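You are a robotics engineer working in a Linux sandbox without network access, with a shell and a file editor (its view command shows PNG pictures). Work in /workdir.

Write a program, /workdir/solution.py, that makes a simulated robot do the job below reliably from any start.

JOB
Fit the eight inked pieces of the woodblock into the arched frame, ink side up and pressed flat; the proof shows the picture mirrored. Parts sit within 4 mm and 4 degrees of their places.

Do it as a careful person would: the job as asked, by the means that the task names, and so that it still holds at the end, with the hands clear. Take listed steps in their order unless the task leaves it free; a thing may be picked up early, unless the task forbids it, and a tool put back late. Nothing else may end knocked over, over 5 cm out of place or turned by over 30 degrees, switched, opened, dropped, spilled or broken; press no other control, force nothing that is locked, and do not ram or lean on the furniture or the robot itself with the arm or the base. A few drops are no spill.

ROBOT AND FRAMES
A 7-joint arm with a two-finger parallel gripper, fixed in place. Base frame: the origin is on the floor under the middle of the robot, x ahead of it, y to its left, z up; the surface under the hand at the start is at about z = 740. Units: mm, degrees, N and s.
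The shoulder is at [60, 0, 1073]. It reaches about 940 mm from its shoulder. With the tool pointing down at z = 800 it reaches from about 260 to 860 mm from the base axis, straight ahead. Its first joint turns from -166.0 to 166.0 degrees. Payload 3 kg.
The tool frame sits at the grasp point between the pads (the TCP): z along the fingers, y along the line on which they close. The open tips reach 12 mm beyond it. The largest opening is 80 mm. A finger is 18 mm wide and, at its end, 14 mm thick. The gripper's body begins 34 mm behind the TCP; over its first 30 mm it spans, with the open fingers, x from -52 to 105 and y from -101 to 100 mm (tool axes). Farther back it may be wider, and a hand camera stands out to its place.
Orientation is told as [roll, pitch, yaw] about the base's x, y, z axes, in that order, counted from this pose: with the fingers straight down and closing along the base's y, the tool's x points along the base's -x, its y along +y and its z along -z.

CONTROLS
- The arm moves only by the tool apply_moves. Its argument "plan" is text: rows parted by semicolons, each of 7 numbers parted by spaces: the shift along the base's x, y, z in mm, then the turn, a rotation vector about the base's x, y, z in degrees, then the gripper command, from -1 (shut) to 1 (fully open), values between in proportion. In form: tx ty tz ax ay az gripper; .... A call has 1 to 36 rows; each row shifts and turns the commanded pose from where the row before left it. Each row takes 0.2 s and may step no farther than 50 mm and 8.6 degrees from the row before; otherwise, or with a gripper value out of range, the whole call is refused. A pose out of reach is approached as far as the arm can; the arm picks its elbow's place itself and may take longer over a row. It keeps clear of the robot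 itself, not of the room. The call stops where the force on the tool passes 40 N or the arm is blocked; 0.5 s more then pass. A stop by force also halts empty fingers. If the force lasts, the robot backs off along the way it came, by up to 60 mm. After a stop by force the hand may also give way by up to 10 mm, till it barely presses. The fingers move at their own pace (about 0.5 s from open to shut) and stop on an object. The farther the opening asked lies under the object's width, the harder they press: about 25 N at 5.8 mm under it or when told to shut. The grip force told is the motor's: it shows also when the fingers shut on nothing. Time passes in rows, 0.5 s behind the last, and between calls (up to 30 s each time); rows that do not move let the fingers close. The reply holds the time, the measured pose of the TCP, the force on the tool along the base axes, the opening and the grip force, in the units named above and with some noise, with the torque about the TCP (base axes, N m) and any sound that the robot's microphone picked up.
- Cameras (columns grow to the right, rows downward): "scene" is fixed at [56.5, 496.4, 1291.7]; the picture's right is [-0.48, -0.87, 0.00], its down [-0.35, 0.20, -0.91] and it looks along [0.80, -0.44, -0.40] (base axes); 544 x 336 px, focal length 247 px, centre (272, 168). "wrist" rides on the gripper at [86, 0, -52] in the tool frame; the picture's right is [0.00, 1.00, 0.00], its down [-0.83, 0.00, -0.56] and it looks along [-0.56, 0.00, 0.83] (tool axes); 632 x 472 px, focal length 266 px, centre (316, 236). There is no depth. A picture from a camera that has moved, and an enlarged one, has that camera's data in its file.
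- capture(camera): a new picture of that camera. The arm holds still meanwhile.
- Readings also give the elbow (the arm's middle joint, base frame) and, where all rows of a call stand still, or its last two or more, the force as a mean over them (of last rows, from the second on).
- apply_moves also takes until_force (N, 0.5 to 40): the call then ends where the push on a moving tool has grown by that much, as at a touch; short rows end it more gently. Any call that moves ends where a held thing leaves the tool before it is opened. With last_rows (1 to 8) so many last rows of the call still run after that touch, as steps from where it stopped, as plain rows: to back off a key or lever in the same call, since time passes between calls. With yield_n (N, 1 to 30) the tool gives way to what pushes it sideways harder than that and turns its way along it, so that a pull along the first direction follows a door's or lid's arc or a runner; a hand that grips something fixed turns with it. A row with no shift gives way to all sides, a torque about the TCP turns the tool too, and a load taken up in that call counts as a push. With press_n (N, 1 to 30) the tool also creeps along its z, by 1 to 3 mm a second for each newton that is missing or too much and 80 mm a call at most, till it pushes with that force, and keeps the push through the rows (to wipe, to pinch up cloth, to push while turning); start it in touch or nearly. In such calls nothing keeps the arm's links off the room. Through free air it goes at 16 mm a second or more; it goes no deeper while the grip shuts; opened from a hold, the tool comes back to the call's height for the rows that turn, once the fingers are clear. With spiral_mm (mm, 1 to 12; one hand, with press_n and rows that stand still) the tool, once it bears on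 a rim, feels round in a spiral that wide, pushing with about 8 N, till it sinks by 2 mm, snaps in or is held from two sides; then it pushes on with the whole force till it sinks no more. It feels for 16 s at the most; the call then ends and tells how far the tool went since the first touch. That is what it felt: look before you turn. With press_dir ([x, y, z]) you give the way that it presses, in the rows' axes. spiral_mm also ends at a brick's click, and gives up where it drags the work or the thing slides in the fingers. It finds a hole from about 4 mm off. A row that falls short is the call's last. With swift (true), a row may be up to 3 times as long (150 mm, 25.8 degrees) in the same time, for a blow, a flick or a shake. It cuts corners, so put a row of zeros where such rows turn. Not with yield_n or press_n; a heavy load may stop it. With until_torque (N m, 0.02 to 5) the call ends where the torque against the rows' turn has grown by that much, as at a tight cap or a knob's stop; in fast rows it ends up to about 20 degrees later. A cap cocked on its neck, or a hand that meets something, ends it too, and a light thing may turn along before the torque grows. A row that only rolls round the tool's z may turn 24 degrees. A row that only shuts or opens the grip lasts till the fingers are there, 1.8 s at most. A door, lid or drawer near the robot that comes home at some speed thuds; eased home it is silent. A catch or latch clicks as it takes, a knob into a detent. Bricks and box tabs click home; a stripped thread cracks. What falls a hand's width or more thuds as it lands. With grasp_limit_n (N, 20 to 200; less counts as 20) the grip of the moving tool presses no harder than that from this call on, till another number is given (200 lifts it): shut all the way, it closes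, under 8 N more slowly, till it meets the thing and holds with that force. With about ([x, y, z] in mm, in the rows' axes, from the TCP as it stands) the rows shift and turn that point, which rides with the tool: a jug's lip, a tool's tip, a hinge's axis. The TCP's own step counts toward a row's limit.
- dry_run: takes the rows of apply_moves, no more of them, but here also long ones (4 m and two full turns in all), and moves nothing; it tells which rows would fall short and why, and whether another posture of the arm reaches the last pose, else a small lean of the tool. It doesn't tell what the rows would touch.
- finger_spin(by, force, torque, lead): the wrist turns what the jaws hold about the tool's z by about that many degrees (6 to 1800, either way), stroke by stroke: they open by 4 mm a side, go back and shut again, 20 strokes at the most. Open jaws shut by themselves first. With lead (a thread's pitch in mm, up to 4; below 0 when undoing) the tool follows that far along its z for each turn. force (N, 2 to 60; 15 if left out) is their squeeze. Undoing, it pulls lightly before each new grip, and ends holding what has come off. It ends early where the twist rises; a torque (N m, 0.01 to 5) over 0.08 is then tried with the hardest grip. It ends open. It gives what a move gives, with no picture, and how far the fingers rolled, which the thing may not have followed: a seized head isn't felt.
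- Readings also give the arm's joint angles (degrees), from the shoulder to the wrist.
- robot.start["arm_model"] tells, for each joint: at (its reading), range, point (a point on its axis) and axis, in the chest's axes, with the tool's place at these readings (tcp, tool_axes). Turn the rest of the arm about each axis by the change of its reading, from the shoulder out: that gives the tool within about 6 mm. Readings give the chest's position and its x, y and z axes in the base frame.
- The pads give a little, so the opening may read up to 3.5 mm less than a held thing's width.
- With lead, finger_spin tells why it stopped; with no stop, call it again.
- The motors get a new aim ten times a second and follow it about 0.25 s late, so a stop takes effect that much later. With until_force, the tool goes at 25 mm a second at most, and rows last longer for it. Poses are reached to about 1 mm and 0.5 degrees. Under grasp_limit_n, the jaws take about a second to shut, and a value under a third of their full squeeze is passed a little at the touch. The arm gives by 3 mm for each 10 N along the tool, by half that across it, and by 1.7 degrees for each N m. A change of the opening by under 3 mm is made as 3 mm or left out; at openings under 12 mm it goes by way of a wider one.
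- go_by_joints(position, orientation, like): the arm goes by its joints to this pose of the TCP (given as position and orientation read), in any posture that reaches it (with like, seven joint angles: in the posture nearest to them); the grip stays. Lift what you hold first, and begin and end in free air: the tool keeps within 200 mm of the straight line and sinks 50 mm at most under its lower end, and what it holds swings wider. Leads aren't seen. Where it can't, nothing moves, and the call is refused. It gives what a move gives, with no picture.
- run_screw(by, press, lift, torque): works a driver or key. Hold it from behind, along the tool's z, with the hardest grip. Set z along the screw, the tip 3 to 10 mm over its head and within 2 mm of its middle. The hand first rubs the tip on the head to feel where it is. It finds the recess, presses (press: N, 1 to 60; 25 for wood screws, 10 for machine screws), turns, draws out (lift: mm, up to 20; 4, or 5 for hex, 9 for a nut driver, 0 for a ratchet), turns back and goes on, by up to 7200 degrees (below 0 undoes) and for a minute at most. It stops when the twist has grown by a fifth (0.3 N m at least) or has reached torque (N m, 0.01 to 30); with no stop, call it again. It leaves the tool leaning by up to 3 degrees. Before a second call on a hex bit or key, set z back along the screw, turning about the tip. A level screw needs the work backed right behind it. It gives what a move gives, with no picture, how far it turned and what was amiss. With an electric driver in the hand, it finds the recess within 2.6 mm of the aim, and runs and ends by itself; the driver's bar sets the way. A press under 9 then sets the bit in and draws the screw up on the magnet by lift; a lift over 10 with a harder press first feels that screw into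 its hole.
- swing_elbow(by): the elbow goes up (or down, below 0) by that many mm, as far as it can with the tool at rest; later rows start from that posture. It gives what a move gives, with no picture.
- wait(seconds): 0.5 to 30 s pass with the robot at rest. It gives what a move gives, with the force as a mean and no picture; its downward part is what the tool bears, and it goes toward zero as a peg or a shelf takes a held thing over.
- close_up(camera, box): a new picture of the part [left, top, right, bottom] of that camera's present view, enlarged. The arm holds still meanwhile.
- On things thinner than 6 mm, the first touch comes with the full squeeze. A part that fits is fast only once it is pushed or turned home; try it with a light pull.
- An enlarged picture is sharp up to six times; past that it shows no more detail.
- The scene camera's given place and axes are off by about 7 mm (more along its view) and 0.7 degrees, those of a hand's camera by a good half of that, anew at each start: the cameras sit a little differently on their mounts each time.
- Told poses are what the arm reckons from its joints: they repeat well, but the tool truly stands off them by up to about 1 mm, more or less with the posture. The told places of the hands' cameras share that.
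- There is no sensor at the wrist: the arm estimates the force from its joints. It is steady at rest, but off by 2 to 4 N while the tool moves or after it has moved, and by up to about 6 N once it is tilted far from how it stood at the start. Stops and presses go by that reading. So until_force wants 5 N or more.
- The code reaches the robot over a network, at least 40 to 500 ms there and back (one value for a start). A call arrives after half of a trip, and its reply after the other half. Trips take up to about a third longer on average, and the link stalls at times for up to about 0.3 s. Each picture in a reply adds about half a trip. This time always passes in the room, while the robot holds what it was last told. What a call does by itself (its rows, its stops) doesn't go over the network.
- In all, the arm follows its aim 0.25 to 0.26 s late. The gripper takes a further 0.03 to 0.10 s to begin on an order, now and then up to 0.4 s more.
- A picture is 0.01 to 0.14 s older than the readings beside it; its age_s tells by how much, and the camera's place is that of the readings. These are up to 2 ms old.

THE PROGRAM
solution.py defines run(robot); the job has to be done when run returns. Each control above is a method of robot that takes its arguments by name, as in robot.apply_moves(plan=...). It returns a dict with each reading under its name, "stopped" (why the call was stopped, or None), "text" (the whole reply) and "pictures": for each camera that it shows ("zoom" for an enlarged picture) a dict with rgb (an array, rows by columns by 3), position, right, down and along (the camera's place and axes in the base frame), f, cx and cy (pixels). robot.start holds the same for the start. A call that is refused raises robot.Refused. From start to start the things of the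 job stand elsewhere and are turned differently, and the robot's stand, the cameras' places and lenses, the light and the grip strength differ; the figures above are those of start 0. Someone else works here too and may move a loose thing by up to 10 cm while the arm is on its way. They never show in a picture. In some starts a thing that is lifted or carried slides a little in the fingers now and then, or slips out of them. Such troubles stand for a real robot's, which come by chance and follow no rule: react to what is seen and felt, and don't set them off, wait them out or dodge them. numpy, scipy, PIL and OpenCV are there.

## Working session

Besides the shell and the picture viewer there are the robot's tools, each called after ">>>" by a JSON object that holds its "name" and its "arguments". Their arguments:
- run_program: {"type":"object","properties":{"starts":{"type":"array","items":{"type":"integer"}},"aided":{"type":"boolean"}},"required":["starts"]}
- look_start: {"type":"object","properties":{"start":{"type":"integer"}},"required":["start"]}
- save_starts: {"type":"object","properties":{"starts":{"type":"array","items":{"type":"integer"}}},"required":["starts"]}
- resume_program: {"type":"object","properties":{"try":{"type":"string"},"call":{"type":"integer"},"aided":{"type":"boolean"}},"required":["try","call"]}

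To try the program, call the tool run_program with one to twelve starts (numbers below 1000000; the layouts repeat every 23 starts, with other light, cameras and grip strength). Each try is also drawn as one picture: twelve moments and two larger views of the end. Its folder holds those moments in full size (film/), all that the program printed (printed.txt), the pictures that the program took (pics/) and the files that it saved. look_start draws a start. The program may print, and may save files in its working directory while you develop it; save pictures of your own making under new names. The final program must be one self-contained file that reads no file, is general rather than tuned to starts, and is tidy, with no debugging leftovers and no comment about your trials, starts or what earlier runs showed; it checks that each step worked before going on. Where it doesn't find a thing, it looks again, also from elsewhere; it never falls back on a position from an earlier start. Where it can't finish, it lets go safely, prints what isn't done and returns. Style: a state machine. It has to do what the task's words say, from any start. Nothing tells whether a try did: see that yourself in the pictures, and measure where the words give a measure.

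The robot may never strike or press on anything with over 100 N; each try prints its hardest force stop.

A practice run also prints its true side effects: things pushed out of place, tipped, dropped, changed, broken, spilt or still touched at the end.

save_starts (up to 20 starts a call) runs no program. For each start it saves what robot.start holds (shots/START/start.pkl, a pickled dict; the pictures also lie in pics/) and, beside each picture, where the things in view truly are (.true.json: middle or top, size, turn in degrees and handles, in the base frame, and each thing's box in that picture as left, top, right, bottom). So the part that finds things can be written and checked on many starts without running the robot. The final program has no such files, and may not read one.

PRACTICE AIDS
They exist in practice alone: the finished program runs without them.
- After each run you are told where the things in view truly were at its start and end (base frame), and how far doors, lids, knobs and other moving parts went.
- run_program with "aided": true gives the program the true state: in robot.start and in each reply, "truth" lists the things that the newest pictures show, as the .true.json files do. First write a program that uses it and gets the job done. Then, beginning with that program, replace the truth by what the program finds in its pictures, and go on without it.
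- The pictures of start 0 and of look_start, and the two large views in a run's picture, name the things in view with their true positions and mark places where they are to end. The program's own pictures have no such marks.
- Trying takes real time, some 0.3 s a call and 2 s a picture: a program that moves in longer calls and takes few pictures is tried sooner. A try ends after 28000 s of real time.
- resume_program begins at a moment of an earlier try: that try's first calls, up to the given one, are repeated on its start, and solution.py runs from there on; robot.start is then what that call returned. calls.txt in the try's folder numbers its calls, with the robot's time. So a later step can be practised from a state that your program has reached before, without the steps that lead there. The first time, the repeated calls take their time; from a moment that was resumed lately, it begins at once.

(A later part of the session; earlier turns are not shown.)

```bash
cd /workdir; cat src/p3_find.py src/p4_arm.py src/p5_grasp.py
```

```text
# -------------------------------------------------------------- finding things

# Colours as log_colour gives them, less the colour of the bare table.
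COLOURS = {
    "street": (-0.06, -0.17, -0.70), "gabled house": (0.78, -0.02, -0.40),
    "tree": (-0.53, 0.34, -0.40), "stepped house": (0.02, 0.50, 0.10),
    "low house": (0.28, -0.66, -0.30), "day sky": (-0.46, -0.59, -0.25),
    "evening sky": (0.30, -0.25, 0.15), "sun": (0.37, 0.42, -0.05),
    "frame": (0.35, 0.20, -0.95),
}
WALNUT = "frame"        # the pieces' sides and backs have the frame's colour


def table_colour(view):
    colours = log_colour(view.rgb[::4, ::4]).reshape(-1, 3)
    woody = ((colours > (-0.02, 0.03, 4.0)) & (colours < (0.32, 0.45, 9.0))).all(1)
    return np.median(colours[woody], 0) if woody.mean() > 0.05 else np.array([0.14, 0.2, 4.9])


def colour_shares(rgb, table):
    """For each pixel, how likely it is to show each of the COLOURS."""
    colours = log_colour(rgb) - table
    spread = np.array([0.07, 0.07, 0.3], np.float32)
    scaled = (colours / spread).astype(np.float32)
    likeness = {}
    for name, colour in COLOURS.items():
        axis = np.array(colour, np.float32) / spread
        strength = np.clip(scaled @ axis / (axis @ axis), 0.65, 1.25)
        likeness[name] = np.exp(-0.5 * ((scaled - strength[..., None] * axis) ** 2).sum(-1))
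    # The street is as grey as a shadow; its light dashes tell it from one.
    light = colours[..., 2].astype(np.float32)
    ground = cv2.morphologyEx(light, cv2.MORPH_OPEN, np.ones((4, 4)))
    dashes = cv2.medianBlur(cv2.blur(light - ground, (3, 3)), 5)
    grey = np.exp(-0.5 * (((colours[..., :2] - (-0.02, -0.1)) / 0.09) ** 2).sum(-1))
    likeness["street"] = 5 * grey * np.clip(dashes / 0.06 - 0.7, 0, 1) * np.clip(-4 * ground, 0, 1)
    total = sum(likeness.values()) + np.exp(-0.5 * ((scaled * (1, 1, 0.5)) ** 2).sum(-1)) + 0.01
    # Where the red channel is burnt out, orange looks yellow.
    likeness["sun"] += likeness["stepped house"] * (rgb[..., 0] > 247)
    return {name: (value / total).astype(np.float32) for name, value in likeness.items()}


class Chart:
    """A view redrawn as a square map of a level round a centre, sorted by colours."""

    STEP = 1.5

    def __init__(self, view, centre, half):
        self.view, self.centre = view, np.asarray(centre, float)
        self.middle = int(half / self.STEP)
        ticks = np.arange(-self.middle, self.middle + 1) * self.STEP
        grid = np.dstack(np.meshgrid(ticks, ticks, 0.0)) + self.centre
        blur = max(0.3, 0.35 * self.STEP * view.f / np.linalg.norm(self.centre - view.eye))
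        rgb = view.sample(view.project(grid), cv2.GaussianBlur(view.rgb, (0, 0), blur))
        coarse = grid[::4, ::4]
        seen = view.sees(coarse.reshape(-1, 3)).reshape(coarse.shape[:2])
        self.seen = np.kron(seen, np.ones((4, 4), np.float32))[:len(ticks), :len(ticks)]
        self.shares = colour_shares(rgb, table_colour(view))

    def place_of(self, column, row):
        return self.centre + np.array([column - self.middle, row - self.middle, 0]) * self.STEP

    def patches(self, colour, shape):
        """The middles of a colour's patches that are about as big as the shape, best first."""
        mask = (self.shares[colour] * self.seen > 0.5).astype(np.uint8)
        mask = cv2.morphologyEx(mask, cv2.MORPH_CLOSE, np.ones((3, 3)))
        labels, _ = ndimage.label(ndimage.binary_opening(mask, np.ones((5, 5))))
        wanted = np.linalg.eigvalsh(moments_of(shape.outline)[2])
        found = []
        for label, box in enumerate(ndimage.find_objects(labels), 1):
            _, middle, spread = moments_of(labels[box] == label)
            ratios = np.sqrt(np.linalg.eigvalsh(spread) / wanted) * self.STEP
            if 0.3 < ratios.min() and ratios.max() < 1.7 and 0.2 < ratios.prod() < 1.9:
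                place = self.place_of(*middle + (box[1].start, box[0].start))
                found.append((abs(np.log(ratios)).sum(), place))
        return [place for _, place in sorted(found, key=lambda patch: patch[0])]

    def ink_share(self, name, pose):
        """How much of the ink that a piece would show in this pose is there."""
        ink = self.sketch(PIECES[name], pose, self.middle)[0] * self.seen
        return (ink * self.shares[name]).sum() / max(ink.sum(), 1)

    def sketch(self, shape, pose, reach):
        """Masks of the ink and of the bare wood that the shape would show in this pose."""
        eye = self.view.eye

        def drawn(polygon, z):
            rays = apply(pose, at_height(polygon, z)) - eye
            points = (eye + rays * (self.centre[2] - eye[2]) / rays[:, 2:] - self.centre)[:, :2]
            return np.round(points / self.STEP + reach).astype(np.int32)

        top, bottom = drawn(shape.outline, 0), drawn(shape.outline, -shape.height)
        mask = np.zeros((2 * reach + 1,) * 2, np.uint8)
        for wall in np.stack([top, np.roll(top, 1, 0), np.roll(bottom, 1, 0), bottom], 1):
            cv2.fillConvexPoly(mask, wall, 1)
        cv2.fillPoly(mask, [bottom], 1)
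        if shape.hole is not None:
            cv2.fillPoly(mask, [top], 1)
            cv2.fillPoly(mask, [drawn(shape.hole, -POCKET_DEPTH / 2)], 3)
        elif pose[:3, 2] @ (eye - pose[:3, 3]) > 0:
            cv2.fillPoly(mask, [top], 2)
        return np.float32([0, 0, 1, 0])[mask], np.float32([0, 1, 0, -0.3])[mask]

    def guesses(self, name, stances, least=60.0):
        """The (score, pose) pairs, from stances at any heading, that best cover its colours."""
        shape = SHAPES[name]
        reach = min(int((shape.radius + shape.height) / self.STEP), self.middle)
        ink = (3 * self.shares[name] - 1) * self.seen
        wood = (2 * self.shares[WALNUT] - 1) * self.seen
        found, best = [], []
        for stance in stances:
            for heading in np.linspace(0, 360, int(shape.radius * 0.8), endpoint=False):
                pose = pose_of(self.centre, turn(UP, heading)) @ stance
                scores = sum(cv2.matchTemplate(image, mask, cv2.TM_CCORR) for image, mask
                             in zip((ink, wood), self.sketch(shape, pose, reach)) if mask.any())
                _, score, _, (column, row) = cv2.minMaxLoc(scores)
                shift = self.place_of(column + reach, row + reach) - self.centre
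                found.append((score, shifted(pose, shift)))
        for score, pose in sorted(found, key=lambda guess: -guess[0]):
            least = max(least, 0.75 * score)
            if score >= least and all(distance(pose, other)[1] > 20 for _, other in best):
                best.append((score, pose))
        return best[:5]


def stances_of(shape):
    """The ways in which a piece can lie about a chart's centre: flat, leaning, fallen over."""
    leaning = [pose_of(rotation=turn((np.cos(a), np.sin(a), 0), 22))
               for a in np.radians(np.arange(0, 360, 60))]
    fallen = [pose_of([0, 0, -THICKNESS], turn((1, 0, 0), 180))]
    hull = shape.outline[spatial.ConvexHull(shape.outline).vertices]
    for a, b, normal in zip(hull, np.roll(hull, -1, 0), edge_normals(hull)):
        if a @ (b - a) < 0 < b @ (b - a):
            rotation = np.array([np.cross(UP, [*normal, 0]), UP * -1, [*-normal, 0]])
            fallen.append(pose_of([0, 0, a @ normal - THICKNESS], rotation))
    return [[np.eye(4)], leaning, fallen]


def recognise(name, view, near, spread, solids=(), parts=None):
    """Finds the thing within spread mm of a place in a view; gives its pose, or None."""
    shape = SHAPES[name]
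    parts = parts or alone(shape)
    chart = Chart(view, near, shape.radius + shape.height + spread)
    best, least = Fit(np.eye(4)), 60.0
    for stances in [[np.eye(4)]] if shape is FRAME else stances_of(shape):
        for score, pose in chart.guesses(name, stances, least):
            least = max(least, 0.75 * score)
            found = fit(parts, pose, view, FREE, 4, solids)
            if 0.35 < found.match < 0.88:
                found = best_of([found, best_fit(parts, pose, view, solids),
                                 best_fit(parts, found.pose, view, solids)])
            if found.seen > 0.6:
                best = best_of([best, found])
        if best.match > 0.85:
            break
    return best.pose if best.good() else None
# --------------------------------------------------------------------- the arm

DOWN = np.diag([-1.0, 1.0, -1.0])       # the tool's axes at orientation 0, 0, 0
FULL_OPENING = 80.0
SMALLEST_STEP = np.array([1, 1, 1, 0.5, 0.5, 0.5])
WRIST_RANGE = (-104.0, 192.0)           # of the hand's heading, counted from straight outward
WRIST_BACK, WRIST_OFFSET, WRIST_REACH = 207.0, 88.0, 712.0


class Interrupted(Exception):
    """A move ended early: the hand met something, or lost what it held."""


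def hand_rotation(heading, pitch=0.0):
    return turn(UP, heading) @ turn((0, 1, 0), pitch) @ DOWN


def backed_off(tool, by):
    return shifted(tool, -by * tool[:3, 2])


class Arm:
    """Moves the tool to poses, works the jaws and takes pictures."""

    def __init__(self, robot):
        start, camera = robot.start, robot.start["pictures"]["wrist"]
        self.robot, self.reading, self.jaws = robot, start, FULL_OPENING
        self.shoulder = np.add(start["chest position"], start["arm_model"]["point"][0])
        axes = np.column_stack([camera[axis] for axis in ("right", "down", "along")])
        axes = Rotation.from_matrix(axes).as_matrix()
        self.mount = inverse(self.tool) @ pose_of(camera["position"], axes)

    @property
    def tool(self):
        spin = Rotation.from_euler("xyz", self.reading["orientation"], degrees=True)
        return pose_of(self.reading["position"], spin.as_matrix() @ DOWN)

    @property
    def opening(self):
        return self.reading["gripper_width"]

    def polar(self, place):
        """Distance and bearing of a place from the shoulder, in plan."""
        x, y = place[:2] - self.shoulder[:2]
        return np.hypot(x, y), np.degrees(np.arctan2(y, x))

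    def place_at(self, radius, bearing, z):
        return np.r_[self.shoulder[:2] + turn(UP, bearing)[:2, 0] * radius, z]

    def reaches(self, tool):
        """Whether the wrist can be where this pose needs it, and can turn that far."""
        x, y, z = apply(inverse(tool), self.shoulder)
        stretch = np.hypot(np.hypot(x, y) - WRIST_OFFSET, z + WRIST_BACK)
        twist = wrapped(np.degrees(np.arctan2(y, x)), WRIST_RANGE[0])
        return stretch < WRIST_REACH and twist < WRIST_RANGE[1]

    def send(self, steps, **options):
        """Runs rows of steps; tells why they were stopped, if they were."""
        jaws = 2 * self.jaws / FULL_OPENING - 1
        rows = [" ".join(f"{value:.3f}" for value in (*step, jaws)) for step in steps]
        for first in range(0, len(rows), 36):
            self.reading = self.robot.apply_moves(plan="; ".join(rows[first:first + 36]), **options)
            if self.reading["stopped"]:
                break
        return self.reading["stopped"]

    def follow(self, *poses, pace=40.0, **options):
        """Goes straight from pose to pose, by pace mm a row at most, and comes to rest."""
        steps, path = [], [self.tool, *poses]
        for a, b in zip(path, path[1:]):
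            mm, degrees = distance(a, b)
            count = int(max(mm / pace, degrees / min(pace, 8.4))) + 1
            steps += [step_between(a, b) / count] * count
        stopped = self.send([*steps, np.zeros(6)], **options)
        if stopped:
            raise Interrupted(stopped)

    def rise(self, by, pace=15.0):
        self.follow(shifted(self.tool, by * UP), pace=pace)

    def travel(self, goal, height):
        """Goes round the base, not below a height, turning the hand the way its wrist can."""
        ends = []
        for pose in (self.tool, goal):
            radius, bearing = self.polar(pose[:3, 3])
            upright = pose[:3, :3] @ DOWN
            heading = bearing + wrapped(heading_of(upright) - bearing, np.mean(WRIST_RANGE) - 180)
            lean = Rotation.from_matrix(upright @ turn(UP, -heading)).as_rotvec(degrees=True)
            ends.append(np.r_[radius, bearing, max(pose[2, 3], height), heading, lean])
        change = ends[1] - ends[0]
        change[1] *= np.radians(max(ends[0][0], ends[1][0]))
        count = int(max(np.linalg.norm(change[:3]) / 38, np.linalg.norm(change[3:]) / 8))
        path = [stepped(pose_of(self.place_at(*way[:3]), hand_rotation(way[3])),
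                        np.r_[0, 0, 0, way[4:]]) for way in np.linspace(*ends, count + 2)]
        self.follow(*path, goal)

    def settle(self, goal):
        """Gets as near to a pose as the arm's smallest steps allow."""
        self.follow(goal, pace=15)
        for _ in range(3):
            step = np.round(step_between(self.tool, goal) / SMALLEST_STEP * 0.9) * SMALLEST_STEP
            if not step.any():
                break
            self.follow(stepped(self.tool, step))

    def feel(self, shift, force, pace=1.0):
        """Shifts the tool slowly till it meets a force; gives the length that is left."""
        goal = self.tool[:3, 3] + shift
        count = max(1, round(np.linalg.norm(shift) / pace))
        self.send([np.r_[shift, 0, 0, 0] / count] * count, until_force=force)
        return (goal - self.tool[:3, 3]) @ unit(shift)

    def bear_down(self, force):
        """Presses along the tool, which is in touch, with a force."""
        self.send([np.zeros(6)] * 4, press_n=force)

    def set_jaws(self, opening):
        self.jaws = float(np.clip(opening, 0, FULL_OPENING))
        self.send([np.zeros(6)] * 3)

    def viewpoint(self, target, away, twist=0.0, pitch=25.0):
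        """The tool's pose that aims the camera at a target; it leans outward if it must."""
        for lean in np.arange(pitch, -40, -10):
            rotation = hand_rotation(self.polar(target)[1] + twist, lean)
            tool = pose_of(target - rotation @ apply(self.mount, away * UP), rotation)
            if twist or self.reaches(tool):
                break
        return tool

    def look(self):
        picture = self.robot.capture(camera="wrist")["pictures"]["wrist"]
        return View(picture, self.tool, self.mount, self.opening)

    def look_closer(self, view, target, radius):
        """Enlarges the part of the present view that lies round a target."""
        height = 2 * radius * view.f / apply(inverse(view.pose), target)[2]
        size = view.size * np.clip(height / view.size[1], 1 / 6, 1)
        corner = np.clip(view.project(target) - size / 2, 0, view.size - size)
        box = [int(edge) for edge in (*corner, *(corner + size))]
        picture = self.robot.close_up(camera="wrist", box=box)["pictures"]["zoom"]
        return View(picture, self.tool, self.mount, self.opening)
# ---------------------------------------------------------------------- grasps

JAW_ROOM = 6.0          # between each open finger and the piece


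@dataclass
class Grasp:
    hold: np.ndarray        # the tool's pose in the piece's axes
    width: float
    opening: float
    cost: float


def rolled_grasp(hold, roll, width, cost):
    """A grasp with the hand rolled about its x, so that the pads meet the piece a little askew."""
    opening = min(width + 2 * JAW_ROOM + 0.3 * abs(roll), FULL_OPENING)
    return Grasp(hold @ pose_of(rotation=turn((1, 0, 0), roll)), width, opening, cost)


def pinches_of(shape):
    """Where parallel pads hold an outline so that it neither turns nor squeezes out.

    Gives (cost, middle, heading, width) rows; the jaws close across the heading.
    """
    points, _ = along_outline(shape.outline, 0.25)
    headings, offsets = np.arange(-2, 182, 2), np.arange(-26, 27, 2)
    low, high = np.zeros((2, len(headings), len(offsets)))
    for i, heading in enumerate(headings):
        along, across = (points @ turn(UP, heading)[:2, :2]).T
        under = abs(along - offsets[:, None]) < FINGER_WIDTH / 2
        low[i], high[i] = np.where(under, across, 99).min(1), np.where(under, across, -99).max(1)
    width = high - low
    pinches = []
    for i, j in np.argwhere((width[1:-1, 1:-1] > 15) & (width[1:-1, 1:-1] < FULL_OPENING - 8)) + 1:
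        slips = (width[i, j] - width[i, [j - 1, j + 1]].min()) / 2
        turns = (width[i, j] - width[[i - 1, i + 1], j].min()) / np.radians(2)
        steps = max(abs(np.diff(side[i, j - 1:j + 2])).max() for side in (low, high)) / 2
        if slips < 0.25 and turns < 3 and steps < 0.5:
            middle = turn(UP, headings[i])[:2, :2] @ (offsets[j], (low[i, j] + high[i, j]) / 2)
            cost = 0.15 * abs(offsets[j]) + 0.2 * turns + 8 * slips + 4 * steps + 0.02 * width[i, j]
            pinches.append((cost, middle, headings[i], width[i, j]))
    chosen = []
    for pinch in sorted(pinches, key=lambda p: p[0]):
        if all(abs(wrapped(2 * (pinch[2] - other[2]))) > 20
               or np.linalg.norm(pinch[1] - other[1]) > 5 for other in chosen):
            chosen.append(pinch)
    return chosen


def grasps_of(shape):
    """The ways to take a piece by its walls from the ink side, the best first."""
    grasps = []
    for (cost, middle, heading, width), flip, pitch, roll, depth in itertools.product(
            pinches_of(shape), (0, 180), range(-32, 33, 8), (0, -1, 1, -2, 2), (9, 6)):
        roll *= np.degrees(np.arctan(3 / width))
        rotation = hand_rotation(heading + flip, pitch)
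        tips = np.r_[middle, 4 * abs(np.sin(np.radians(pitch))) - depth]
        hold = pose_of(tips - FINGER_TIP * rotation[:, 2], rotation)
        extra = 0.15 * abs(pitch) + 0.02 * abs(roll) * width + (9 - depth)
        grasps.append(rolled_grasp(hold, roll, width, cost + extra))
    return sorted(grasps, key=lambda grasp: grasp.cost)


def face_grasps_of(shape, pose):
    """The ways to take a piece that stands on its side: from above, by its two faces."""
    up = unit(pose[2, :3] * (1, 1, 0))
    along = np.cross(up, UP)
    points = at_height(along_outline(shape.outline, 1)[0], 0)
    grasps = []
    for offset, side in itertools.product((0, -12, 12), (1, -1)):
        top = (points @ up)[abs(points @ along - offset) < 5].max()
        tips = offset * along + (top - 9) * up - THICKNESS / 2 * UP
        hold = pose_of(tips + FINGER_TIP * up, np.column_stack([side * along, side * UP, -up]))
        grasps.append(rolled_grasp(hold, side * (90 - tilt_of(pose)), THICKNESS, 0.1 * abs(offset)))
    return grasps


def back_grasps_of(grasps):
    """The like of the upright ones among these grasps, for a piece that lies on its ink."""
    over = pose_of([0, 0, 2 * FINGER_TIP + THICKNESS - 18], turn((1, 0, 0), 180))
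    return [rolled_grasp(grasp.hold @ over, 0.0, grasp.width, 0.1 * grasp.width)
            for grasp in grasps if tilt_of(grasp.hold) > 179 and grasp.hold[2, 3] < 4]


def finger_points(opening):
    """Points on the surface of both fingers, in the tool's axes."""
    section = [(0, 12), (7, 12), (14, 12), (0, 4), (15, 4), (17, -6), (27, -17), (37, -28)]
    return np.array([(x, side * (opening / 2 + y), z) for y, z in section for side in (-1, 1)
                     for x in np.linspace(-0.5, 0.5, 3) * FINGER_WIDTH])


PALM_POINTS = np.array([(x, y, PALM) for x in np.linspace(-52, 105, 8)
                        for y in np.linspace(-101, 101, 11) if x < 45 or abs(y) < 45])


def room_for(points, solids):
    """The least distance between the points and the solids."""
    return min([solid.clearance(apply(inverse(pose), points)).min() for solid, pose in solids
                if np.linalg.norm(points - pose[:3, 3], axis=1).min() < solid.radius + 40],
               default=20.0)
```

```bash
cd /workdir; sed -n 1,340p src/p6_job.py
```

```text
# --------------------------------------------------------------------- the job

WORK_LEVEL = 770.0      # about where things are first looked for
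APPROACH = 70.0         # the first look before a grasp is taken from this far back,
LAST_LOOK = 18.0        # and the last from this far
HOVER = THICKNESS + 5   # a piece is lined up this far over its place
ENTERED = THICKNESS - 6     # from here down, its neighbours' walls guide it
RELEASE = 9.0           # the jaws open by this much to let it go
FALLEN = 45.0           # a piece that leans more than this is not taken by its walls
LIGHT, FIRM = 7.0, 18.0     # the forces of a touch and of a press
TRIES = 20              # how many steps may be begun for one piece
SEARCHES = 8            # how often the frame may be looked for

# Lookouts as (radius, bearing from the frame's, twist of the hand).
LOOKOUTS = [*((600, bearing, 0) for bearing in (-30, 30, 0, -60, 60)),
            *((620, bearing, 150) for bearing in (40, 0, -40)),
            *((500, bearing, 70) for bearing in (-80, -40, 0, 40, 80))]


def miss_of(shape, pose, target):
    """How far a shape's outline lies beside that of a target pose, and how far above or below."""
    corners = at_height(shape.outline, 0)
    off = apply(pose, corners) - apply(target, corners)
    return np.linalg.norm(off[:, :2], axis=1).max(), abs(off[:, 2]).max()


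def heights_of(shape, pose):
    return apply(pose, shape.corners)[:, 2]


def tipping(shape, pose, way):
    """The moves that tip a piece along a way over its lower edge, by 0 to 90 degrees."""
    corners = apply(pose, shape.corners)
    edge = pose[:3, 3] + way * ((corners - pose[:3, 3]) @ way).max()
    edge[2] = corners[:, 2].min()
    return [pose_of(edge, turn(np.cross(UP, way), angle)) @ pose_of(-edge)
            for angle in range(0, 91, 9)]


def hand_eye(sightings, frame):
    """The camera's mount and the frame's level pose that make (view, fit) pairs agree.

    The frame keeps its height. Gives both, and the mean disagreement that is left.
    """
    corners, mount = at_height(FRAME.outline, 0), sightings[0][0].mount
    seen = [apply(inverse(view.pose) @ found.pose, corners) for view, found in sightings]

    def poses(x):
        return mount @ stepped(np.eye(4), x[:6]), stepped(frame, np.r_[x[6:8], 0, 0, 0, x[8]])

    def misses(x):
        camera, place = poses(x)
        return np.ravel([apply(view.tool @ camera, points) - apply(place, corners)
                         for (view, _), points in zip(sightings, seen)])

    solution = optimize.least_squares(misses, np.zeros(9), loss="soft_l1", f_scale=0.4)
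    return *poses(solution.x), abs(solution.fun).mean()


def press_points(shape):
    """Where to press a piece: its middle and, if it is long, near both ends."""
    spread, axes = np.linalg.eigh(moments_of(shape.outline)[2])
    grid = np.mgrid[-100:100:2, -50:50:2].reshape(2, -1).T
    grid = grid[signed_distance(shape.outline, grid) < -8]
    aims = np.outer([0, -1.2, 1.2] if shape.radius > 55 else [0], np.sqrt(spread[1]) * axes[:, 1])
    return at_height([grid[np.linalg.norm(grid - aim, axis=1).argmin()] for aim in aims], 0)


class Scene:
    """What is known of the frame and the pieces."""

    def __init__(self, frame):
        self.frame = frame
        self.loose = {}         # the poses of the pieces that lie about
        self.placed = {}        # the poses of those at their places, in the frame's axes
        self.pressed = set()    # the placed ones that have been felt to lie flat

    @property
    def rim(self):
        return self.frame[2, 3]

    def home(self, name):
        return self.frame @ PIECES[name].home

    def pose(self, name):
        return self.frame @ self.placed[name] if name in self.placed else self.loose[name]

    def offset(self, name):
        return miss_of(PIECES[name], self.pose(name), self.home(name))[0]

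    def missing(self):
        return [name for name in PIECES if name not in self.loose and name not in self.placed]

    def gap(self, name, pose, others):
        """How far a piece in a pose lies from other (name, pose) pieces, in plan; 1.5 at most."""
        outline = apply(pose, at_height(along_outline(PIECES[name].outline, 3)[0], 0))
        return min([1.5] + [PIECES[other].plan_distance(apply(inverse(at), outline)[:, :2]).min()
                            for other, at in others if other != name])

    def seated(self, name):
        """Whether a piece is in, and leaves room for those that are to come."""
        to_come = [(other, self.home(other)) for other in PIECES if other not in self.placed]
        return (name in self.pressed and self.offset(name) < 3.3
                and self.gap(name, self.pose(name), to_come) > -0.6)

    def entry(self, name):
        """The shift from a piece's place at which it best passes those that are in."""
        others = [(other, self.pose(other)) for other in self.placed]

        def merit(shift):
            return self.gap(name, shifted(self.home(name), shift), others) - 0.15 * np.hypot(*shift[:2])

        return max(np.mgrid[-1.5:2:0.5, -1.5:2:0.5, :1].reshape(3, -1).T, key=merit)

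    def in_the_way(self, name):
        if name not in self.loose:
            return name in self.placed
        corners = apply(inverse(self.frame) @ self.loose[name], PIECES[name].corners)
        return signed_distance(FRAME.hole, corners[:, :2]).min() < 5

    def forget(self, name):
        self.loose.pop(name, None)
        self.placed.pop(name, None)
        self.pressed.discard(name)

    def note(self, name, pose):
        """Takes a piece's pose as that of a placed or of a loose one."""
        self.forget(name)
        beside, above = miss_of(PIECES[name], pose, self.home(name))
        if beside < 4 and above < 14 or beside < 10 and above < 3:
            self.placed[name] = inverse(self.frame) @ pose
        else:
            self.loose[name] = pose

    def block(self):
        """The frame and the pieces pressed into it, as a rigid group."""
        return alone(FRAME) + [(PIECES[name], pose) for name, pose in self.placed.items()
                               if name in self.pressed]

    def solids(self, but=()):
        return [(FRAME, self.frame)] + [(PIECES[name], self.pose(name))
                                        for name in (*self.placed, *self.loose) if name not in but]

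    def refit_block(self, view, held=()):
        """Brings the frame's pose up to date from a view; tells whether the view shows it."""
        others = [*self.solids(but=self.pressed)[1:], *held]
        found = fit(self.block(), self.frame, view, LEVEL, 3, others)
        if found.good(0.55, 0.1):
            self.frame = levelled(found.pose, self.rim)
        return found.good(0.55, 0.1)

    def refind(self, name, view):
        """A piece's pose in a view, where it was last seen or near there; None if it is gone."""
        before, others = self.pose(name), self.solids(but=[name])
        found = best_fit(alone(PIECES[name]), before, view, others)
        if found.good(0.8):
            return found.pose
        pose = recognise(name, view, before[:3, 3], 40, others)
        return found.pose if pose is None and found.good() else pose

    def remeasure(self, name, view):
        """Brings a placed piece up to date; one that was felt to lie flat is not doubted lightly."""
        piece, top, others = alone(PIECES[name]), self.home(name)[2, 3], self.solids(but=[name])
        before = levelled(self.pose(name), top)
        if judge(piece, before, view, others).seen < 0.3:
            return
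        flat = best_fit(piece, before, view, others, LEVEL)
        inked = Chart(view, before[:3, 3], PIECES[name].radius + 40).ink_share(name, flat.pose) > 0.3
        if inked and flat.good(0.4 if name in self.pressed else 0.75):
            self.placed[name] = inverse(self.frame) @ levelled(flat.pose, top)
        elif not (inked and name in self.pressed):
            pose = self.refind(name, view)
            if pose is not None:
                self.note(name, pose)
            elif not inked:
                self.forget(name)


class Job:
    """The state machine. Each state is a method that returns the next one, or None to end."""

    def __init__(self, robot):
        self.arm = Arm(robot)
        self.scene = Scene(pose_of(self.arm.place_at(560, 0, WORK_LEVEL)))
        self.grasps = {name: grasps_of(shape) for name, shape in PIECES.items()}
        self.tries = dict.fromkeys(PIECES, 0)
        self.presses = dict.fromkeys(PIECES, 0)
        self.calibrated = self.checked = False
        self.searches = self.looks = self.jams = 0
        self.name = self.grasp = None
        self.held = None        # the pose of the piece in the fingers, in the tool's axes
        self.origin = None      # the pose in which that piece lay
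        self.hint = None        # where to begin looking for missing pieces

    def run(self):
        state = self.find_frame
        for _ in range(1000):
            try:
                state = state()
            except Interrupted as reason:
                print(f"A move ended early: {reason}")
                state = self.recover
            if state is None:
                break
        self.finish()

    @property
    def shape(self):
        return PIECES[self.name]

    @property
    def home(self):
        return self.scene.home(self.name)

    def held_solids(self):
        return [] if self.held is None else [(self.shape, self.arm.tool @ self.held)]

    # ---- moves that several states use

    def travel(self, goal):
        """Takes the tool to a pose, over everything that is known and no higher than that."""
        top = max(self.scene.rim + 15, *(heights_of(*solid).max() for solid in self.scene.solids()))
        hang = FINGER_TIP + 10
        if self.held is not None:
            hang = max(tool[2, 3] - heights_of(self.shape, tool @ self.held).min()
                       for tool in (self.arm.tool, goal))
        self.arm.travel(goal, top + 12 + hang)

    def touch(self, place, over=THICKNESS + 2, under=5.0):
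        """Feels for a place with the shut fingers, from over it to under it; tells if they bear."""
        arm = self.arm
        arm.jaws = 0.0
        self.travel(pose_of(place + (FINGER_TIP + over) * UP, hand_rotation(arm.polar(place)[1])))
        return arm.feel(-(over + under) * UP, LIGHT) > 1

    def lookouts(self, first):
        """Goes from lookout to lookout, the first over a place; yields a chart from each."""
        arm, middle = self.arm, self.arm.polar(self.scene.frame[:3, 3])[1]
        radius, bearing = arm.polar(first)
        for radius, offset, twist in [(min(radius, 640), bearing - middle, 0), *LOOKOUTS]:
            place = arm.place_at(radius, np.clip(middle + offset, -120, 120), self.scene.rim - 4)
            self.travel(arm.viewpoint(place, 400 if self.held is None else 300, twist, 20))
            yield Chart(arm.look(), place, 520)

    # ---- states: finding the frame and the pieces

    def find_frame(self):
        scene = self.scene
        self.searches += 1
        for chart in self.lookouts(scene.frame[:3, 3]) if self.searches <= SEARCHES else ():
            for _, guess in chart.guesses("frame", [np.eye(4)])[:1]:
                pose = recognise("frame", chart.view, guess[:3, 3], 20, self.held_solids(),
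                                 scene.block())
                if pose is None or tilt_of(pose) > 6:
                    continue
                scene.frame = levelled(pose, scene.rim if self.calibrated else pose[2, 3])
                if not self.calibrated:
                    return self.feel_floor
                return self.check if self.held is None else self.carry
        print("The frame was not found.")
        return None

    def feel_floor(self):
        """Learns the frame's height by touch."""
        frame = self.scene.frame
        touched = self.touch(frame[:3, 3] - POCKET_DEPTH * UP, over=30, under=30)
        floor = self.arm.tool[2, 3] - FINGER_TIP
        self.arm.rise(40)
        self.arm.jaws = FULL_OPENING
        if not touched:
            return self.find_frame
        self.scene.frame = levelled(frame, floor + POCKET_DEPTH)
        return self.calibrate

    def calibrate(self):
        """Learns how the camera sits on the hand, from views all round the frame."""
        frame, mount, error, views = self.scene.frame, self.arm.mount, np.inf, []
        for twist, pitch in ((0, 34), (-75, 0), (90, 0), (170, 0)):
            self.travel(self.arm.viewpoint(frame[:3, 3], 230, twist, pitch))
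            views.append(self.arm.look())
        for slack in (12, 5, 2):
            fits = [fit(alone(FRAME), frame, view, FREE, slack) for view in views]
            sightings = [(view, found) for view, found in zip(views, fits) if found.good()]
            if len(sightings) >= 3:
                mount, frame, error = hand_eye(sightings, frame)
                for view in views:
                    view.mount = mount
        if error > 0.6:
            return self.find_frame
        self.scene.frame, self.arm.mount, self.calibrated = frame, mount, True
        return self.find_pieces

    def find_pieces(self):
        scene, hint, self.hint = self.scene, self.hint, None
        self.arm.jaws = FULL_OPENING
        for count, chart in enumerate(self.lookouts(scene.frame[:3, 3] if hint is None else hint)):
            for name in scene.missing():
                self.spot(name, chart, thorough=count > 2)
            if not scene.missing():
                break
        for name in scene.missing():
            self.tries[name] += TRIES // 2
        return self.check if scene.placed else self.choose

    def spot(self, name, chart, thorough):
        """Looks closer at the patches of a chart that may be a piece, till one of them is."""
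        shape, known = PIECES[name], self.scene.solids()
        inked = chart.patches(name, shape)
        bare = [place for place in (chart.patches(WALNUT, shape) if thorough else ())
                if room_for(place[None], known) > 15]
        for places in (inked, bare):
            for place in [place for place in places if 230 < self.arm.polar(place)[0] < 940][:3]:
                view = self.arm.look_closer(chart.view, place, shape.radius + 35)
                pose = recognise(name, view, place, 25, known)
                if pose is not None and -35 < pose[2, 3] - self.scene.rim < 60:
                    self.scene.note(name, pose)
                    return

    def lose_sight(self, place):
        """Goes on to look for all loose pieces anew, first at a place."""
        self.scene.loose.clear()
        self.hint = place
        return self.find_pieces

    def choose(self):
        """Picks the next step: first to finish what lies in the frame, then to fetch more."""
        scene = self.scene
        undone = [name for name in PIECES if not scene.seated(name) and self.tries[name] < TRIES]
        if not undone:
            return None if self.checked else self.check
        self.name = min(undone, key=lambda name: (self.tries[name] // 8, name not in scene.placed,
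                                                  not scene.in_the_way(name)))
        self.tries[self.name] += 1
        self.grasp, self.looks, self.jams, self.checked = None, 0, 0, False
        if self.name in scene.placed:
            return self.nudge if self.name in scene.pressed else self.press
        return self.approach if self.name in scene.loose else self.find_pieces

    # ---- choosing a grasp
```

```bash
cd /workdir; sed -n 341,700p src/p6_job.py; cat src/z_debug.py test_drop.py
```

```text
    def drop_of(self, tool, opening):
        """How far over this pose the tool must stay for the fingers to clear the block."""
        points, drop = apply(tool, finger_points(opening)), 0.0
        for solid, pose in self.scene.solids(but=[self.name, *self.scene.loose]):
            local = apply(inverse(pose), points)
            over = solid.plan_distance(local[:, :2]) < 1.5
            drop = max(drop, (0.8 - local[over, 2]).max(initial=0))
        return drop

    def placing_cost(self, hold, width):
        """What speaks against putting the piece in with this hold; infinite if it can't be."""
        tool = self.home @ hold
        headroom = apply(tool, PALM_POINTS)[:, 2].min() - self.home[2, 3]
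        if not self.arm.reaches(shifted(tool, HOVER * UP)) or headroom < 8:
            return np.inf
        return 0.1 * max(0, 25 - headroom) + 0.15 * self.drop_of(tool, width + 8)

    def taking_cost(self, grasp, piece):
        """What speaks against taking the piece like this; infinite if it can't be."""
        tool = piece @ grasp.hold
        if not (self.arm.reaches(tool) and self.arm.reaches(backed_off(tool, APPROACH))):
            return np.inf
        fingers, palm = apply(tool, finger_points(grasp.opening)), apply(tool, PALM_POINTS)
        board = self.scene.rim - FRAME_HEIGHT
        ground = min(board, heights_of(self.shape, piece).min())
        headroom = palm[:, 2].min() - board
        if fingers[:, 2].min() < ground + 2 or headroom < 8:
            return np.inf
        solids = [*self.scene.solids(but=[self.name]), (self.shape, piece)]
        room = min(room_for(fingers, solids), room_for(palm, solids) - 4)
        if room < 1.5:
            return np.inf
        return 0.7 * max(0, 5 - room) + 0.1 * max(0, 25 - headroom)

    def plan_grasp(self, piece):
        """The best grasp for the piece in a pose, or None; the last one is kept if it will do."""
        grasps, upright = self.grasps[self.name], tilt_of(piece) < FALLEN
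        if not upright:
            on_side = tilt_of(piece) < 180 - FALLEN
            grasps = face_grasps_of(self.shape, piece) if on_side else back_grasps_of(grasps)

        def cost_of(grasp):
            cost = grasp.cost + self.taking_cost(grasp, piece)
            if upright and cost < np.inf:
                cost += self.placing_cost(grasp.hold, grasp.width)
            return cost

        best, least = None, np.inf
        if self.grasp is not None and cost_of(self.grasp) < np.inf:
            best, least = self.grasp, cost_of(self.grasp) - 2
        for grasp in sorted(grasps, key=lambda grasp: grasp.cost):
            if grasp.cost >= least:
                break
            cost = cost_of(grasp)
            if cost < least:
                best, least = grasp, cost
        return best

    # ---- states: picking up

    def approach(self):
        """Goes over the piece and looks how it lies."""
        arm, before = self.arm, self.scene.loose[self.name]
        grasp = self.grasp = self.plan_grasp(before)
        arm.jaws = FULL_OPENING
        self.travel(arm.viewpoint(before[:3, 3], 190) if grasp is None
                    else backed_off(before @ grasp.hold, APPROACH))
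        pose = self.scene.refind(self.name, arm.look())
        if pose is None:
            return self.lose_sight(before[:3, 3])
        self.scene.loose[self.name] = pose
        self.looks += 1
        if self.plan_grasp(pose) is not grasp or distance(before, pose)[0] > 20:
            return self.approach if self.looks < 5 else self.choose
        return self.drag if grasp is None else self.close_in

    def close_in(self):
        """Brings the open fingers just over the piece, and looks whether it is still there."""
        arm, before = self.arm, self.scene.loose[self.name]
        arm.jaws = self.grasp.opening
        arm.settle(backed_off(before @ self.grasp.hold, LAST_LOOK))
        others = self.scene.solids(but=[self.name])
        found = best_fit(alone(self.shape), before, arm.look(), others, NEAR)
        if found.good(0.6, 0.15) and miss_of(self.shape, found.pose, before)[0] < 3:
            return self.take
        arm.follow(backed_off(arm.tool, APPROACH - LAST_LOOK))
        return self.approach if self.looks < 5 else self.choose

    def take(self):
        arm, grasp = self.arm, self.grasp
        self.origin = self.scene.loose.pop(self.name)
        if arm.feel(LAST_LOOK * arm.tool[:3, 2], force=8, pace=2) < 3.5:
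            arm.set_jaws(0)
            if abs(arm.opening + 1 - grasp.width) < 4:
                self.held = inverse(grasp.hold)
                self.presses[self.name] = 0
                arm.rise(30)
                return self.carry if tilt_of(self.origin) < FALLEN else self.set_aside
            arm.set_jaws(grasp.opening)
        grasp.cost += 2
        arm.follow(backed_off(arm.tool, APPROACH))
        return self.lose_sight(self.origin[:3, 3])

    # ---- states: putting in

    def refit_held(self, view):
        """Measures how the piece lies in the fingers; tells whether it can be put in like that."""
        found = best_fit(alone(self.shape), view.tool @ self.held, view, give=NEAR)
        if found.good(0.78):
            self.held = inverse(view.tool) @ found.pose
            return self.placing_cost(inverse(self.held), self.arm.opening) < np.inf
        return False

    def tool_for(self, shift):
        """The tool's pose that holds the piece this far from its place."""
        return shifted(self.home, shift) @ inverse(self.held)

    def carry(self):
        if not self.refit_held(self.arm.look()):
            return self.put_back
        self.travel(self.tool_for((HOVER + 10) * UP))
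        self.looks = 0
        return self.align

    def align(self):
        """Measures piece and block in one picture, and brings the piece over its gap."""
        view = self.arm.look()
        self.looks += 1
        if not self.refit_held(view) or self.looks > 8:
            return self.put_back
        if not self.scene.refit_block(view, self.held_solids()):
            return self.find_frame
        shift = self.scene.entry(self.name) + HOVER * UP
        beside, above = miss_of(self.shape, view.tool @ self.held, shifted(self.home, shift))
        if above < 2 and beside < 0.4 + 0.2 * self.looks:
            return self.lower
        self.arm.settle(self.tool_for(shift))
        return self.align

    def lower(self):
        """Lets the piece in among the others, then toward its place while the fingers have room."""
        arm, start = self.arm, self.arm.tool
        drop = self.drop_of(self.tool_for(0), arm.opening + RELEASE)
        for goal in (shifted(start, (ENTERED - HOVER) * UP), self.tool_for(drop * UP)):
            if all(arm.feel((goal - arm.tool)[:3, 3], force) > 2.5 for force in (LIGHT, 2 * LIGHT)):
                self.jams += 1
                self.looks = 0
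                arm.rise(start[2, 3] - arm.tool[2, 3], pace=8)
                return self.align if self.jams < 3 else self.put_back
        return self.let_go

    def let_go(self):
        arm = self.arm
        arm.set_jaws(arm.opening + RELEASE)
        self.held = None
        self.scene.note(self.name, self.home)
        arm.rise(25, pace=10)
        return self.check

    def check(self):
        """Looks at the whole block and measures the pieces that have been put in."""
        arm, scene = self.arm, self.scene
        arm.jaws = FULL_OPENING
        self.travel(arm.viewpoint(scene.frame[:3, 3], 190))
        view = arm.look()
        if not scene.refit_block(view):
            return self.find_frame
        for name in reversed(list(scene.placed)):
            scene.remeasure(name, view)
        self.checked = True
        return self.choose

    def press(self):
        """Presses the piece down and feels whether it lies flat; if it won't, it is taken out."""
        scene, pose, top = self.scene, self.scene.pose(self.name), self.home[2, 3]
        self.presses[self.name] += 1
        flat = True
        for place in sorted(apply(pose, press_points(self.shape)), key=lambda place: -place[2]):
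            if self.touch(place):
                self.arm.bear_down(FIRM)
            flat &= abs(self.arm.tool[2, 3] - FINGER_TIP - top) < 1.5
            self.arm.rise(12)
        if flat:
            scene.placed[self.name] = inverse(scene.frame) @ levelled(pose, top)
            scene.pressed.add(self.name)
            self.presses[self.name] = 0
            return self.choose if scene.seated(self.name) else self.check
        if self.presses[self.name] < 3:
            return self.check
        scene.forget(self.name)
        scene.loose[self.name] = pose
        return self.choose

    # ---- states: pieces that lie badly

    def slide(self, pose, goal, point, beyond=0.0):
        """Bears on a point of the piece and draws it along from a pose to another."""
        arm = self.arm
        if self.touch(apply(pose, point), under=THICKNESS):
            end = levelled(goal, 0) @ inverse(levelled(pose, 0)) @ arm.tool
            way = unit(end[:3, 3] - arm.tool[:3, 3])
            arm.follow(shifted(end, beyond * way), pace=3, press_n=LIGHT)
        arm.rise(20)

    def nudge(self):
        """Slides a piece that lies a little beside its place up against its neighbours."""
        pose, points = self.scene.pose(self.name), press_points(self.shape)
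        worst = np.linalg.norm(apply(pose - self.home, points), axis=1).argmax()
        self.slide(pose, self.home, points[worst], beyond=2.0)
        return self.check

    def free_move(self, piece, landing, way):
        """The level move after which a piece's landing pose is free and can be taken, or None.

        Of several, it is the shortest and the most nearly along a way.
        """
        others, moves = self.scene.solids(but=[self.name]), []
        outline = at_height(along_outline(self.shape.outline, 6)[0], 2 - THICKNESS)
        for length, veer, spin in itertools.product((30, 60, 90), range(-135, 181, 45),
                                                    (0, -45, 45)):
            step = np.r_[length * turn(UP, veer) @ way, spin * UP]
            move = stepped(piece, step) @ inverse(piece)
            room = room_for(apply(move @ landing, outline), others)
            if room > 4 and 350 < self.arm.polar((move @ landing)[:3, 3])[0] < 800:
                moves.append((length + 0.5 * abs(veer) + 0.3 * abs(spin) - 2 * min(room, 20), move))
        for _, move in sorted(moves, key=lambda entry: entry[0])[:12]:
            if self.plan_grasp(move @ landing) is not None:
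                return move
        return None

    def drag(self):
        """Slides a piece that the fingers can't take to where they can."""
        piece = self.scene.loose[self.name]
        foot = min(heights_of(self.shape, piece).min(), self.scene.rim - POCKET_DEPTH)
        way = piece[:3, 2] if tilt_of(piece) > 10 else self.arm.shoulder - piece[:3, 3]
        move = None
        if tilt_of(piece) < FALLEN:
            move = self.free_move(piece, levelled(piece, foot + THICKNESS), unit(way * (1, 1, 0)))
        if move is None:
            self.tries[self.name] += 7
            return self.choose
        self.slide(piece, move @ piece, press_points(self.shape)[0])
        return self.lose_sight((move @ piece)[:3, 3])

    def set_down(self, pose):
        """Sets the held piece down about in a pose, by feel, and opens the fingers."""
        arm = self.arm
        self.travel(shifted(pose, 18 * UP) @ inverse(self.held))
        foot = heights_of(self.shape, arm.tool @ self.held).min()
        arm.feel((self.scene.rim - FRAME_HEIGHT - 18 - foot) * UP, force=6, pace=2)
        pose, self.held = arm.tool @ self.held, None
        arm.set_jaws(arm.opening + 14)
        return pose

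    def put_back(self):
        """Returns the held piece to where it lay, to take it afresh."""
        self.grasp.cost += 2
        pose = self.set_down(self.origin)
        self.arm.rise(40)
        return self.lose_sight(pose[:3, 3])

    def way_over(self, piece):
        """The way along the jaws' line in which a fallen piece must tip to turn its ink upward."""
        way = unit(self.arm.tool[:3, 1] * (1, 1, 0))
        return -way if way @ piece[:3, 2] > 0 else way

    def set_aside(self):
        """Sets a fallen piece down where it has room to be pushed over."""
        piece = self.arm.tool @ self.held
        drop = heights_of(self.shape, piece).min() - heights_of(self.shape, self.origin).min()
        piece, way = shifted(piece, -drop * UP), self.way_over(piece)
        self.grasp, grasp = None, self.grasp
        move = self.free_move(piece, tipping(self.shape, piece, way)[-1] @ piece, -way)
        self.grasp = grasp
        self.origin = self.set_down(piece if move is None else move @ piece)
        return self.push_over

    def push_over(self):
        """Leads the top of the piece over its lower edge with one finger, till it falls."""
        arm, piece, width = self.arm, self.origin, self.grasp.width
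        way, middle = self.way_over(piece), apply(piece, -THICKNESS / 2 * UP)
        contact = arm.tool[:3, 3] - way * width / 2 + (3 - FINGER_TIP) * UP
        start = shifted(arm.tool, way * (arm.opening - width) / 2 + 3 * UP)
        path = []
        for move in tipping(self.shape, piece, way):
            path.append(shifted(start, apply(move, contact) - contact + way * len(path) / 2))
            if (apply(move, middle) - middle) @ way > width / 2 + 5:
                break
        arm.follow(*path, pace=4)
        arm.rise(40)
        return self.lose_sight(arm.tool[:3, 3])

    # ---- states: trouble and the end

    def recover(self):
        """Goes on after a move that ended early."""
        arm = self.arm
        if self.held is not None and arm.opening > self.grasp.width - 8:
            self.jams += 1
            if self.jams < 4:
                return self.put_back
        self.held = None
        arm.set_jaws(FULL_OPENING)
        arm.rise(50)
        return self.lose_sight(arm.tool[:3, 3]) if self.calibrated else self.find_frame

    def finish(self):
        """Lets go, takes the hand away and tells how the job stands."""
        try:
            if self.held is not None:
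                self.set_down(self.origin)
            self.arm.set_jaws(FULL_OPENING)
            self.arm.rise(max(0.0, self.scene.rim + 180 - self.arm.tool[2, 3]), pace=30)
        except Interrupted as reason:
            print(f"The hand could not be taken away: {reason}")
        undone = [name for name in PIECES if not self.scene.seated(name)]
        print("Not seated: " + ", ".join(undone) if undone else "All eight pieces are seated.")


def run(robot):
    Job(robot).run()


# ---- practice only
import pickle as _pk, time as _time
_LOG=[]; _VIEWS=[]; _TRUTH={}; _EV=[]
def _say(*a): print(*a, flush=True)
def _f(v): return np.array2string(np.asarray(v,float),precision=2,suppress_small=True,separator=',',max_line_width=200).replace(' ','')
class _Spy:
    def __init__(s,r): s._r=r; s.start=r.start; s.Refused=r.Refused
    def __getattr__(s,k):
        fn=getattr(s._r,k)
        def call(**kw):
            rep=fn(**kw)
            for t in rep.get('truth',None) or []: _TRUTH[t['name']]=t
            if k=='apply_moves':
                rows=np.array([[float(v) for v in r.split()] for r in kw['plan'].split(';')])
                _LOG.append(('move',rows,{a:b for a,b in kw.items() if a!='plan'},{a:b for a,b in rep.items() if a not in('pictures','truth')},len(_VIEWS)))
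                snd=[l for l in rep['text'].split('\n') if 'sound' in l or 'heard' in l]
                if rep['stopped'] or len(kw)>1 or snd:
                    _say('     mv',len(rows),_f(rows[:,:3].sum(0)),{a:b for a,b in kw.items() if a!='plan'},'->',rep['position'],'F',rep['contact_force'],'w',rep['gripper_width'],(rep['stopped'] or '')[:70],snd or '')
            return rep
        return call
_View=View
class View(_View):
    def __init__(s,picture,tool,mount,opening):
        super().__init__(picture,tool,mount,opening); s.n=len(_VIEWS)
        _VIEWS.append(dict(jpg=cv2.imencode('.png',np.asarray(picture['rgb']))[1],pic={k:v for k,v in picture.items() if k!='rgb'},tool=tool,mount=mount,opening=opening,truth=dict(_TRUTH),fits=[],state=None,recs=[],ink={}))
_fit=fit
def _name(sh): return [n for n,s in SHAPES.items() if s is sh][0]
def fit(parts,pose,view,give,slack,solids=(),**prior):
    r=_fit(parts,pose,view,give,slack,solids,**prior)
    _VIEWS[view.n]['fits'].append(dict(parts=[(_name(s),p) for s,p in parts],init=pose,pose=r.pose,match=r.match,seen=r.seen,give=give,slack=slack,solids=[(_name(s),p) for s,p in solids],mount=view.mount,prior=prior))
    return r
_rec=recognise
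def recognise(name,view,near,spread,solids=(),parts=None):
    r=_rec(name,view,near,spread,solids,parts)
    _VIEWS[view.n]['recs'].append(dict(name=name,near=near,spread=spread,solids=[(_name(s),p) for s,p in solids],pose=r))
    return r
_ink=Chart.ink_share
def _ink2(self,name,pose):
    r=_ink(self,name,pose); _VIEWS[self.view.n]['ink'][name]=r; return r
Chart.ink_share=_ink2
_NORMAL={'find_frame':'feel_floor','feel_floor':'calibrate','calibrate':'find_pieces','approach':'close_in approach','close_in':'take','take':'carry','carry':'align','align':'align lower','lower':'let_go','let_go':'check','check':'choose','press':'choose','find_pieces':'choose check','choose':'approach press check None'}
def _wrap(name):
    fn=getattr(Job,name)
    def state(self,*a,**k):
        n=len(_VIEWS); sc=self.scene
        try: nxt=fn(self,*a,**k)
        except Interrupted as e:
            _say(name,self.name,'INTERRUPTED',e); _EV.append('%s:%s!%s'%(name,(self.name or '')[:4],'slip' if 'left the tool' in str(e) else 'stop')); raise
        info=''; nn=getattr(nxt,'__name__','None')
        if nn not in _NORMAL.get(name,'').split(): _EV.append('%s:%s>%s'%(name,(self.name or '')[:4],nn))
        for i in range(n,len(_VIEWS)):
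            best={}; _VIEWS[i]['state']=(name,self.name)
            for f in _VIEWS[i]['fits']:
                if f['match']>=best.get(f['parts'][0][0],{'match':-1})['match']: best[f['parts'][0][0]]=f
            info+=' #%d'%i+''.join('(%s %.2f/%.2f%s)'%(k[:4],f['match'],f['seen'],' i%.2f'%_VIEWS[i]['ink'][k] if k in _VIEWS[i]['ink'] else '') for k,f in best.items())
        if name=='align' and self.held is not None: info+=' err '+_f(step_between(_VIEWS[-1]['tool']@self.held,shifted(self.home,HOVER*UP)))+' entry '+_f(sc.entry(self.name)[:2])+' fr '+_f([*sc.frame[:2,3],heading_of(sc.frame)])
        if name=='carry' and self.held is not None: info+=' inhand '+_f(step_between(inverse(self.grasp.hold),self.held))+' w %.1f'%self.arm.opening
        if name=='approach' and self.name in sc.loose:
            g=self.grasp; P=sc.loose[self.name]
            info+=' piece %s tilt %.0f r %.0f'%(_f(P[:3,3]),tilt_of(P),self.arm.polar(P[:3,3])[0])
            if g is not None: info+=' grasp %s hd %.0f lean %.0f roll %.0f w %.0f c %.1f'%(_f(g.hold[:3,3]),heading_of(g.hold[:3,:3]@DOWN),tilt_of(g.hold[:3,:3]@DOWN),np.degrees(g.hold[2,1]),g.width,g.cost+self.taking_cost(g,P))
        if name=='check': info+=' fr '+_f([*sc.frame[:2,3],heading_of(sc.frame)])+' off '+' '.join('%s%s'%(k[:2],_f(np.round(step_between(PIECES[k].home,p),1)[[0,1,5] if tilt_of(p)<.1 else slice(6)])) for k,p in sc.placed.items())
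        if name in('calibrate','feel_floor','find_frame'): info+=' frame '+_f(sc.frame[:3,3])+' mount '+_f(self.arm.mount[:3,3])
        if name!='choose' or nn not in('approach','press'): _say('[%.0f] %s %s -> %s%s'%(self.arm.reading['time_s'],name,self.name,nn,info))
        return nxt
    state.__name__=name
    setattr(Job,name,state)
for _n in [n for n,f in list(vars(Job).items()) if callable(f) and n in STATES_DEBUG]: _wrap(_n)
def _main(job): job.run()
def run(robot):
    import sys, io
    out=sys.stdout; sys.stdout=open('trace.txt','w'); t=_time.time()
    try:
        job=Job(_Spy(robot)); _main(job)
    except Exception:
        import traceback; traceback.print_exc(file=sys.stdout); traceback.print_exc(file=out)
    finally:
        _say('EVENTS',' '.join(_EV))
        sys.stdout.close(); sys.stdout=out
        _pk.dump((_LOG,_VIEWS),open('log.pkl','wb'))
    print('seated',sum(map(job.scene.seated,PIECES)),'pics',len(_VIEWS),'real %.0f'%(_time.time()-t),' '.join(_EV[:14]))
# practice only: let some pieces fall on purpose, to exercise the recovery
def _main(job):
    rng=np.random.default_rng(int(abs(job.arm.mount[:3,3]).sum()*1000+job.arm.tool[0,3]*7+np.asarray(job.arm.robot.start['pictures']['wrist']['rgb']).sum())%2**31)
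    todo=set(rng.choice(list(PIECES),3,replace=False)); carry=job.carry
    def dropper():
        if job.name not in todo: return carry()
        todo.discard(job.name); arm=job.arm
        goal=job.tool_for((HOVER+10)*UP); goal[:2,3]+=rng.normal(0,25,2)
        a=rng.uniform(.55,1); goal[:2,3]=a*goal[:2,3]+(1-a)*arm.tool[:2,3]; goal[2,3]+=rng.uniform(0,25)
        lean=rng.choice([0,25,45]); d=turn(UP,rng.uniform(0,360))[:,0]
        job.travel(goal); 
        g2=shifted(stepped(goal,np.r_[0,0,0,d*lean]),UP*lean*1.2)
        if arm.reaches(g2): arm.follow(g2)
        _say('DROP',job.name,_f(arm.tool[:3,3]),lean); _EV.append('DROP:'+job.name[:4])
        arm.set_jaws(80); arm.follow(goal@np.eye(4) if False else shifted(arm.tool,30*UP))
        return job.recover
    dropper.__name__='carry'
    job.carry=dropper
    job.run()
```

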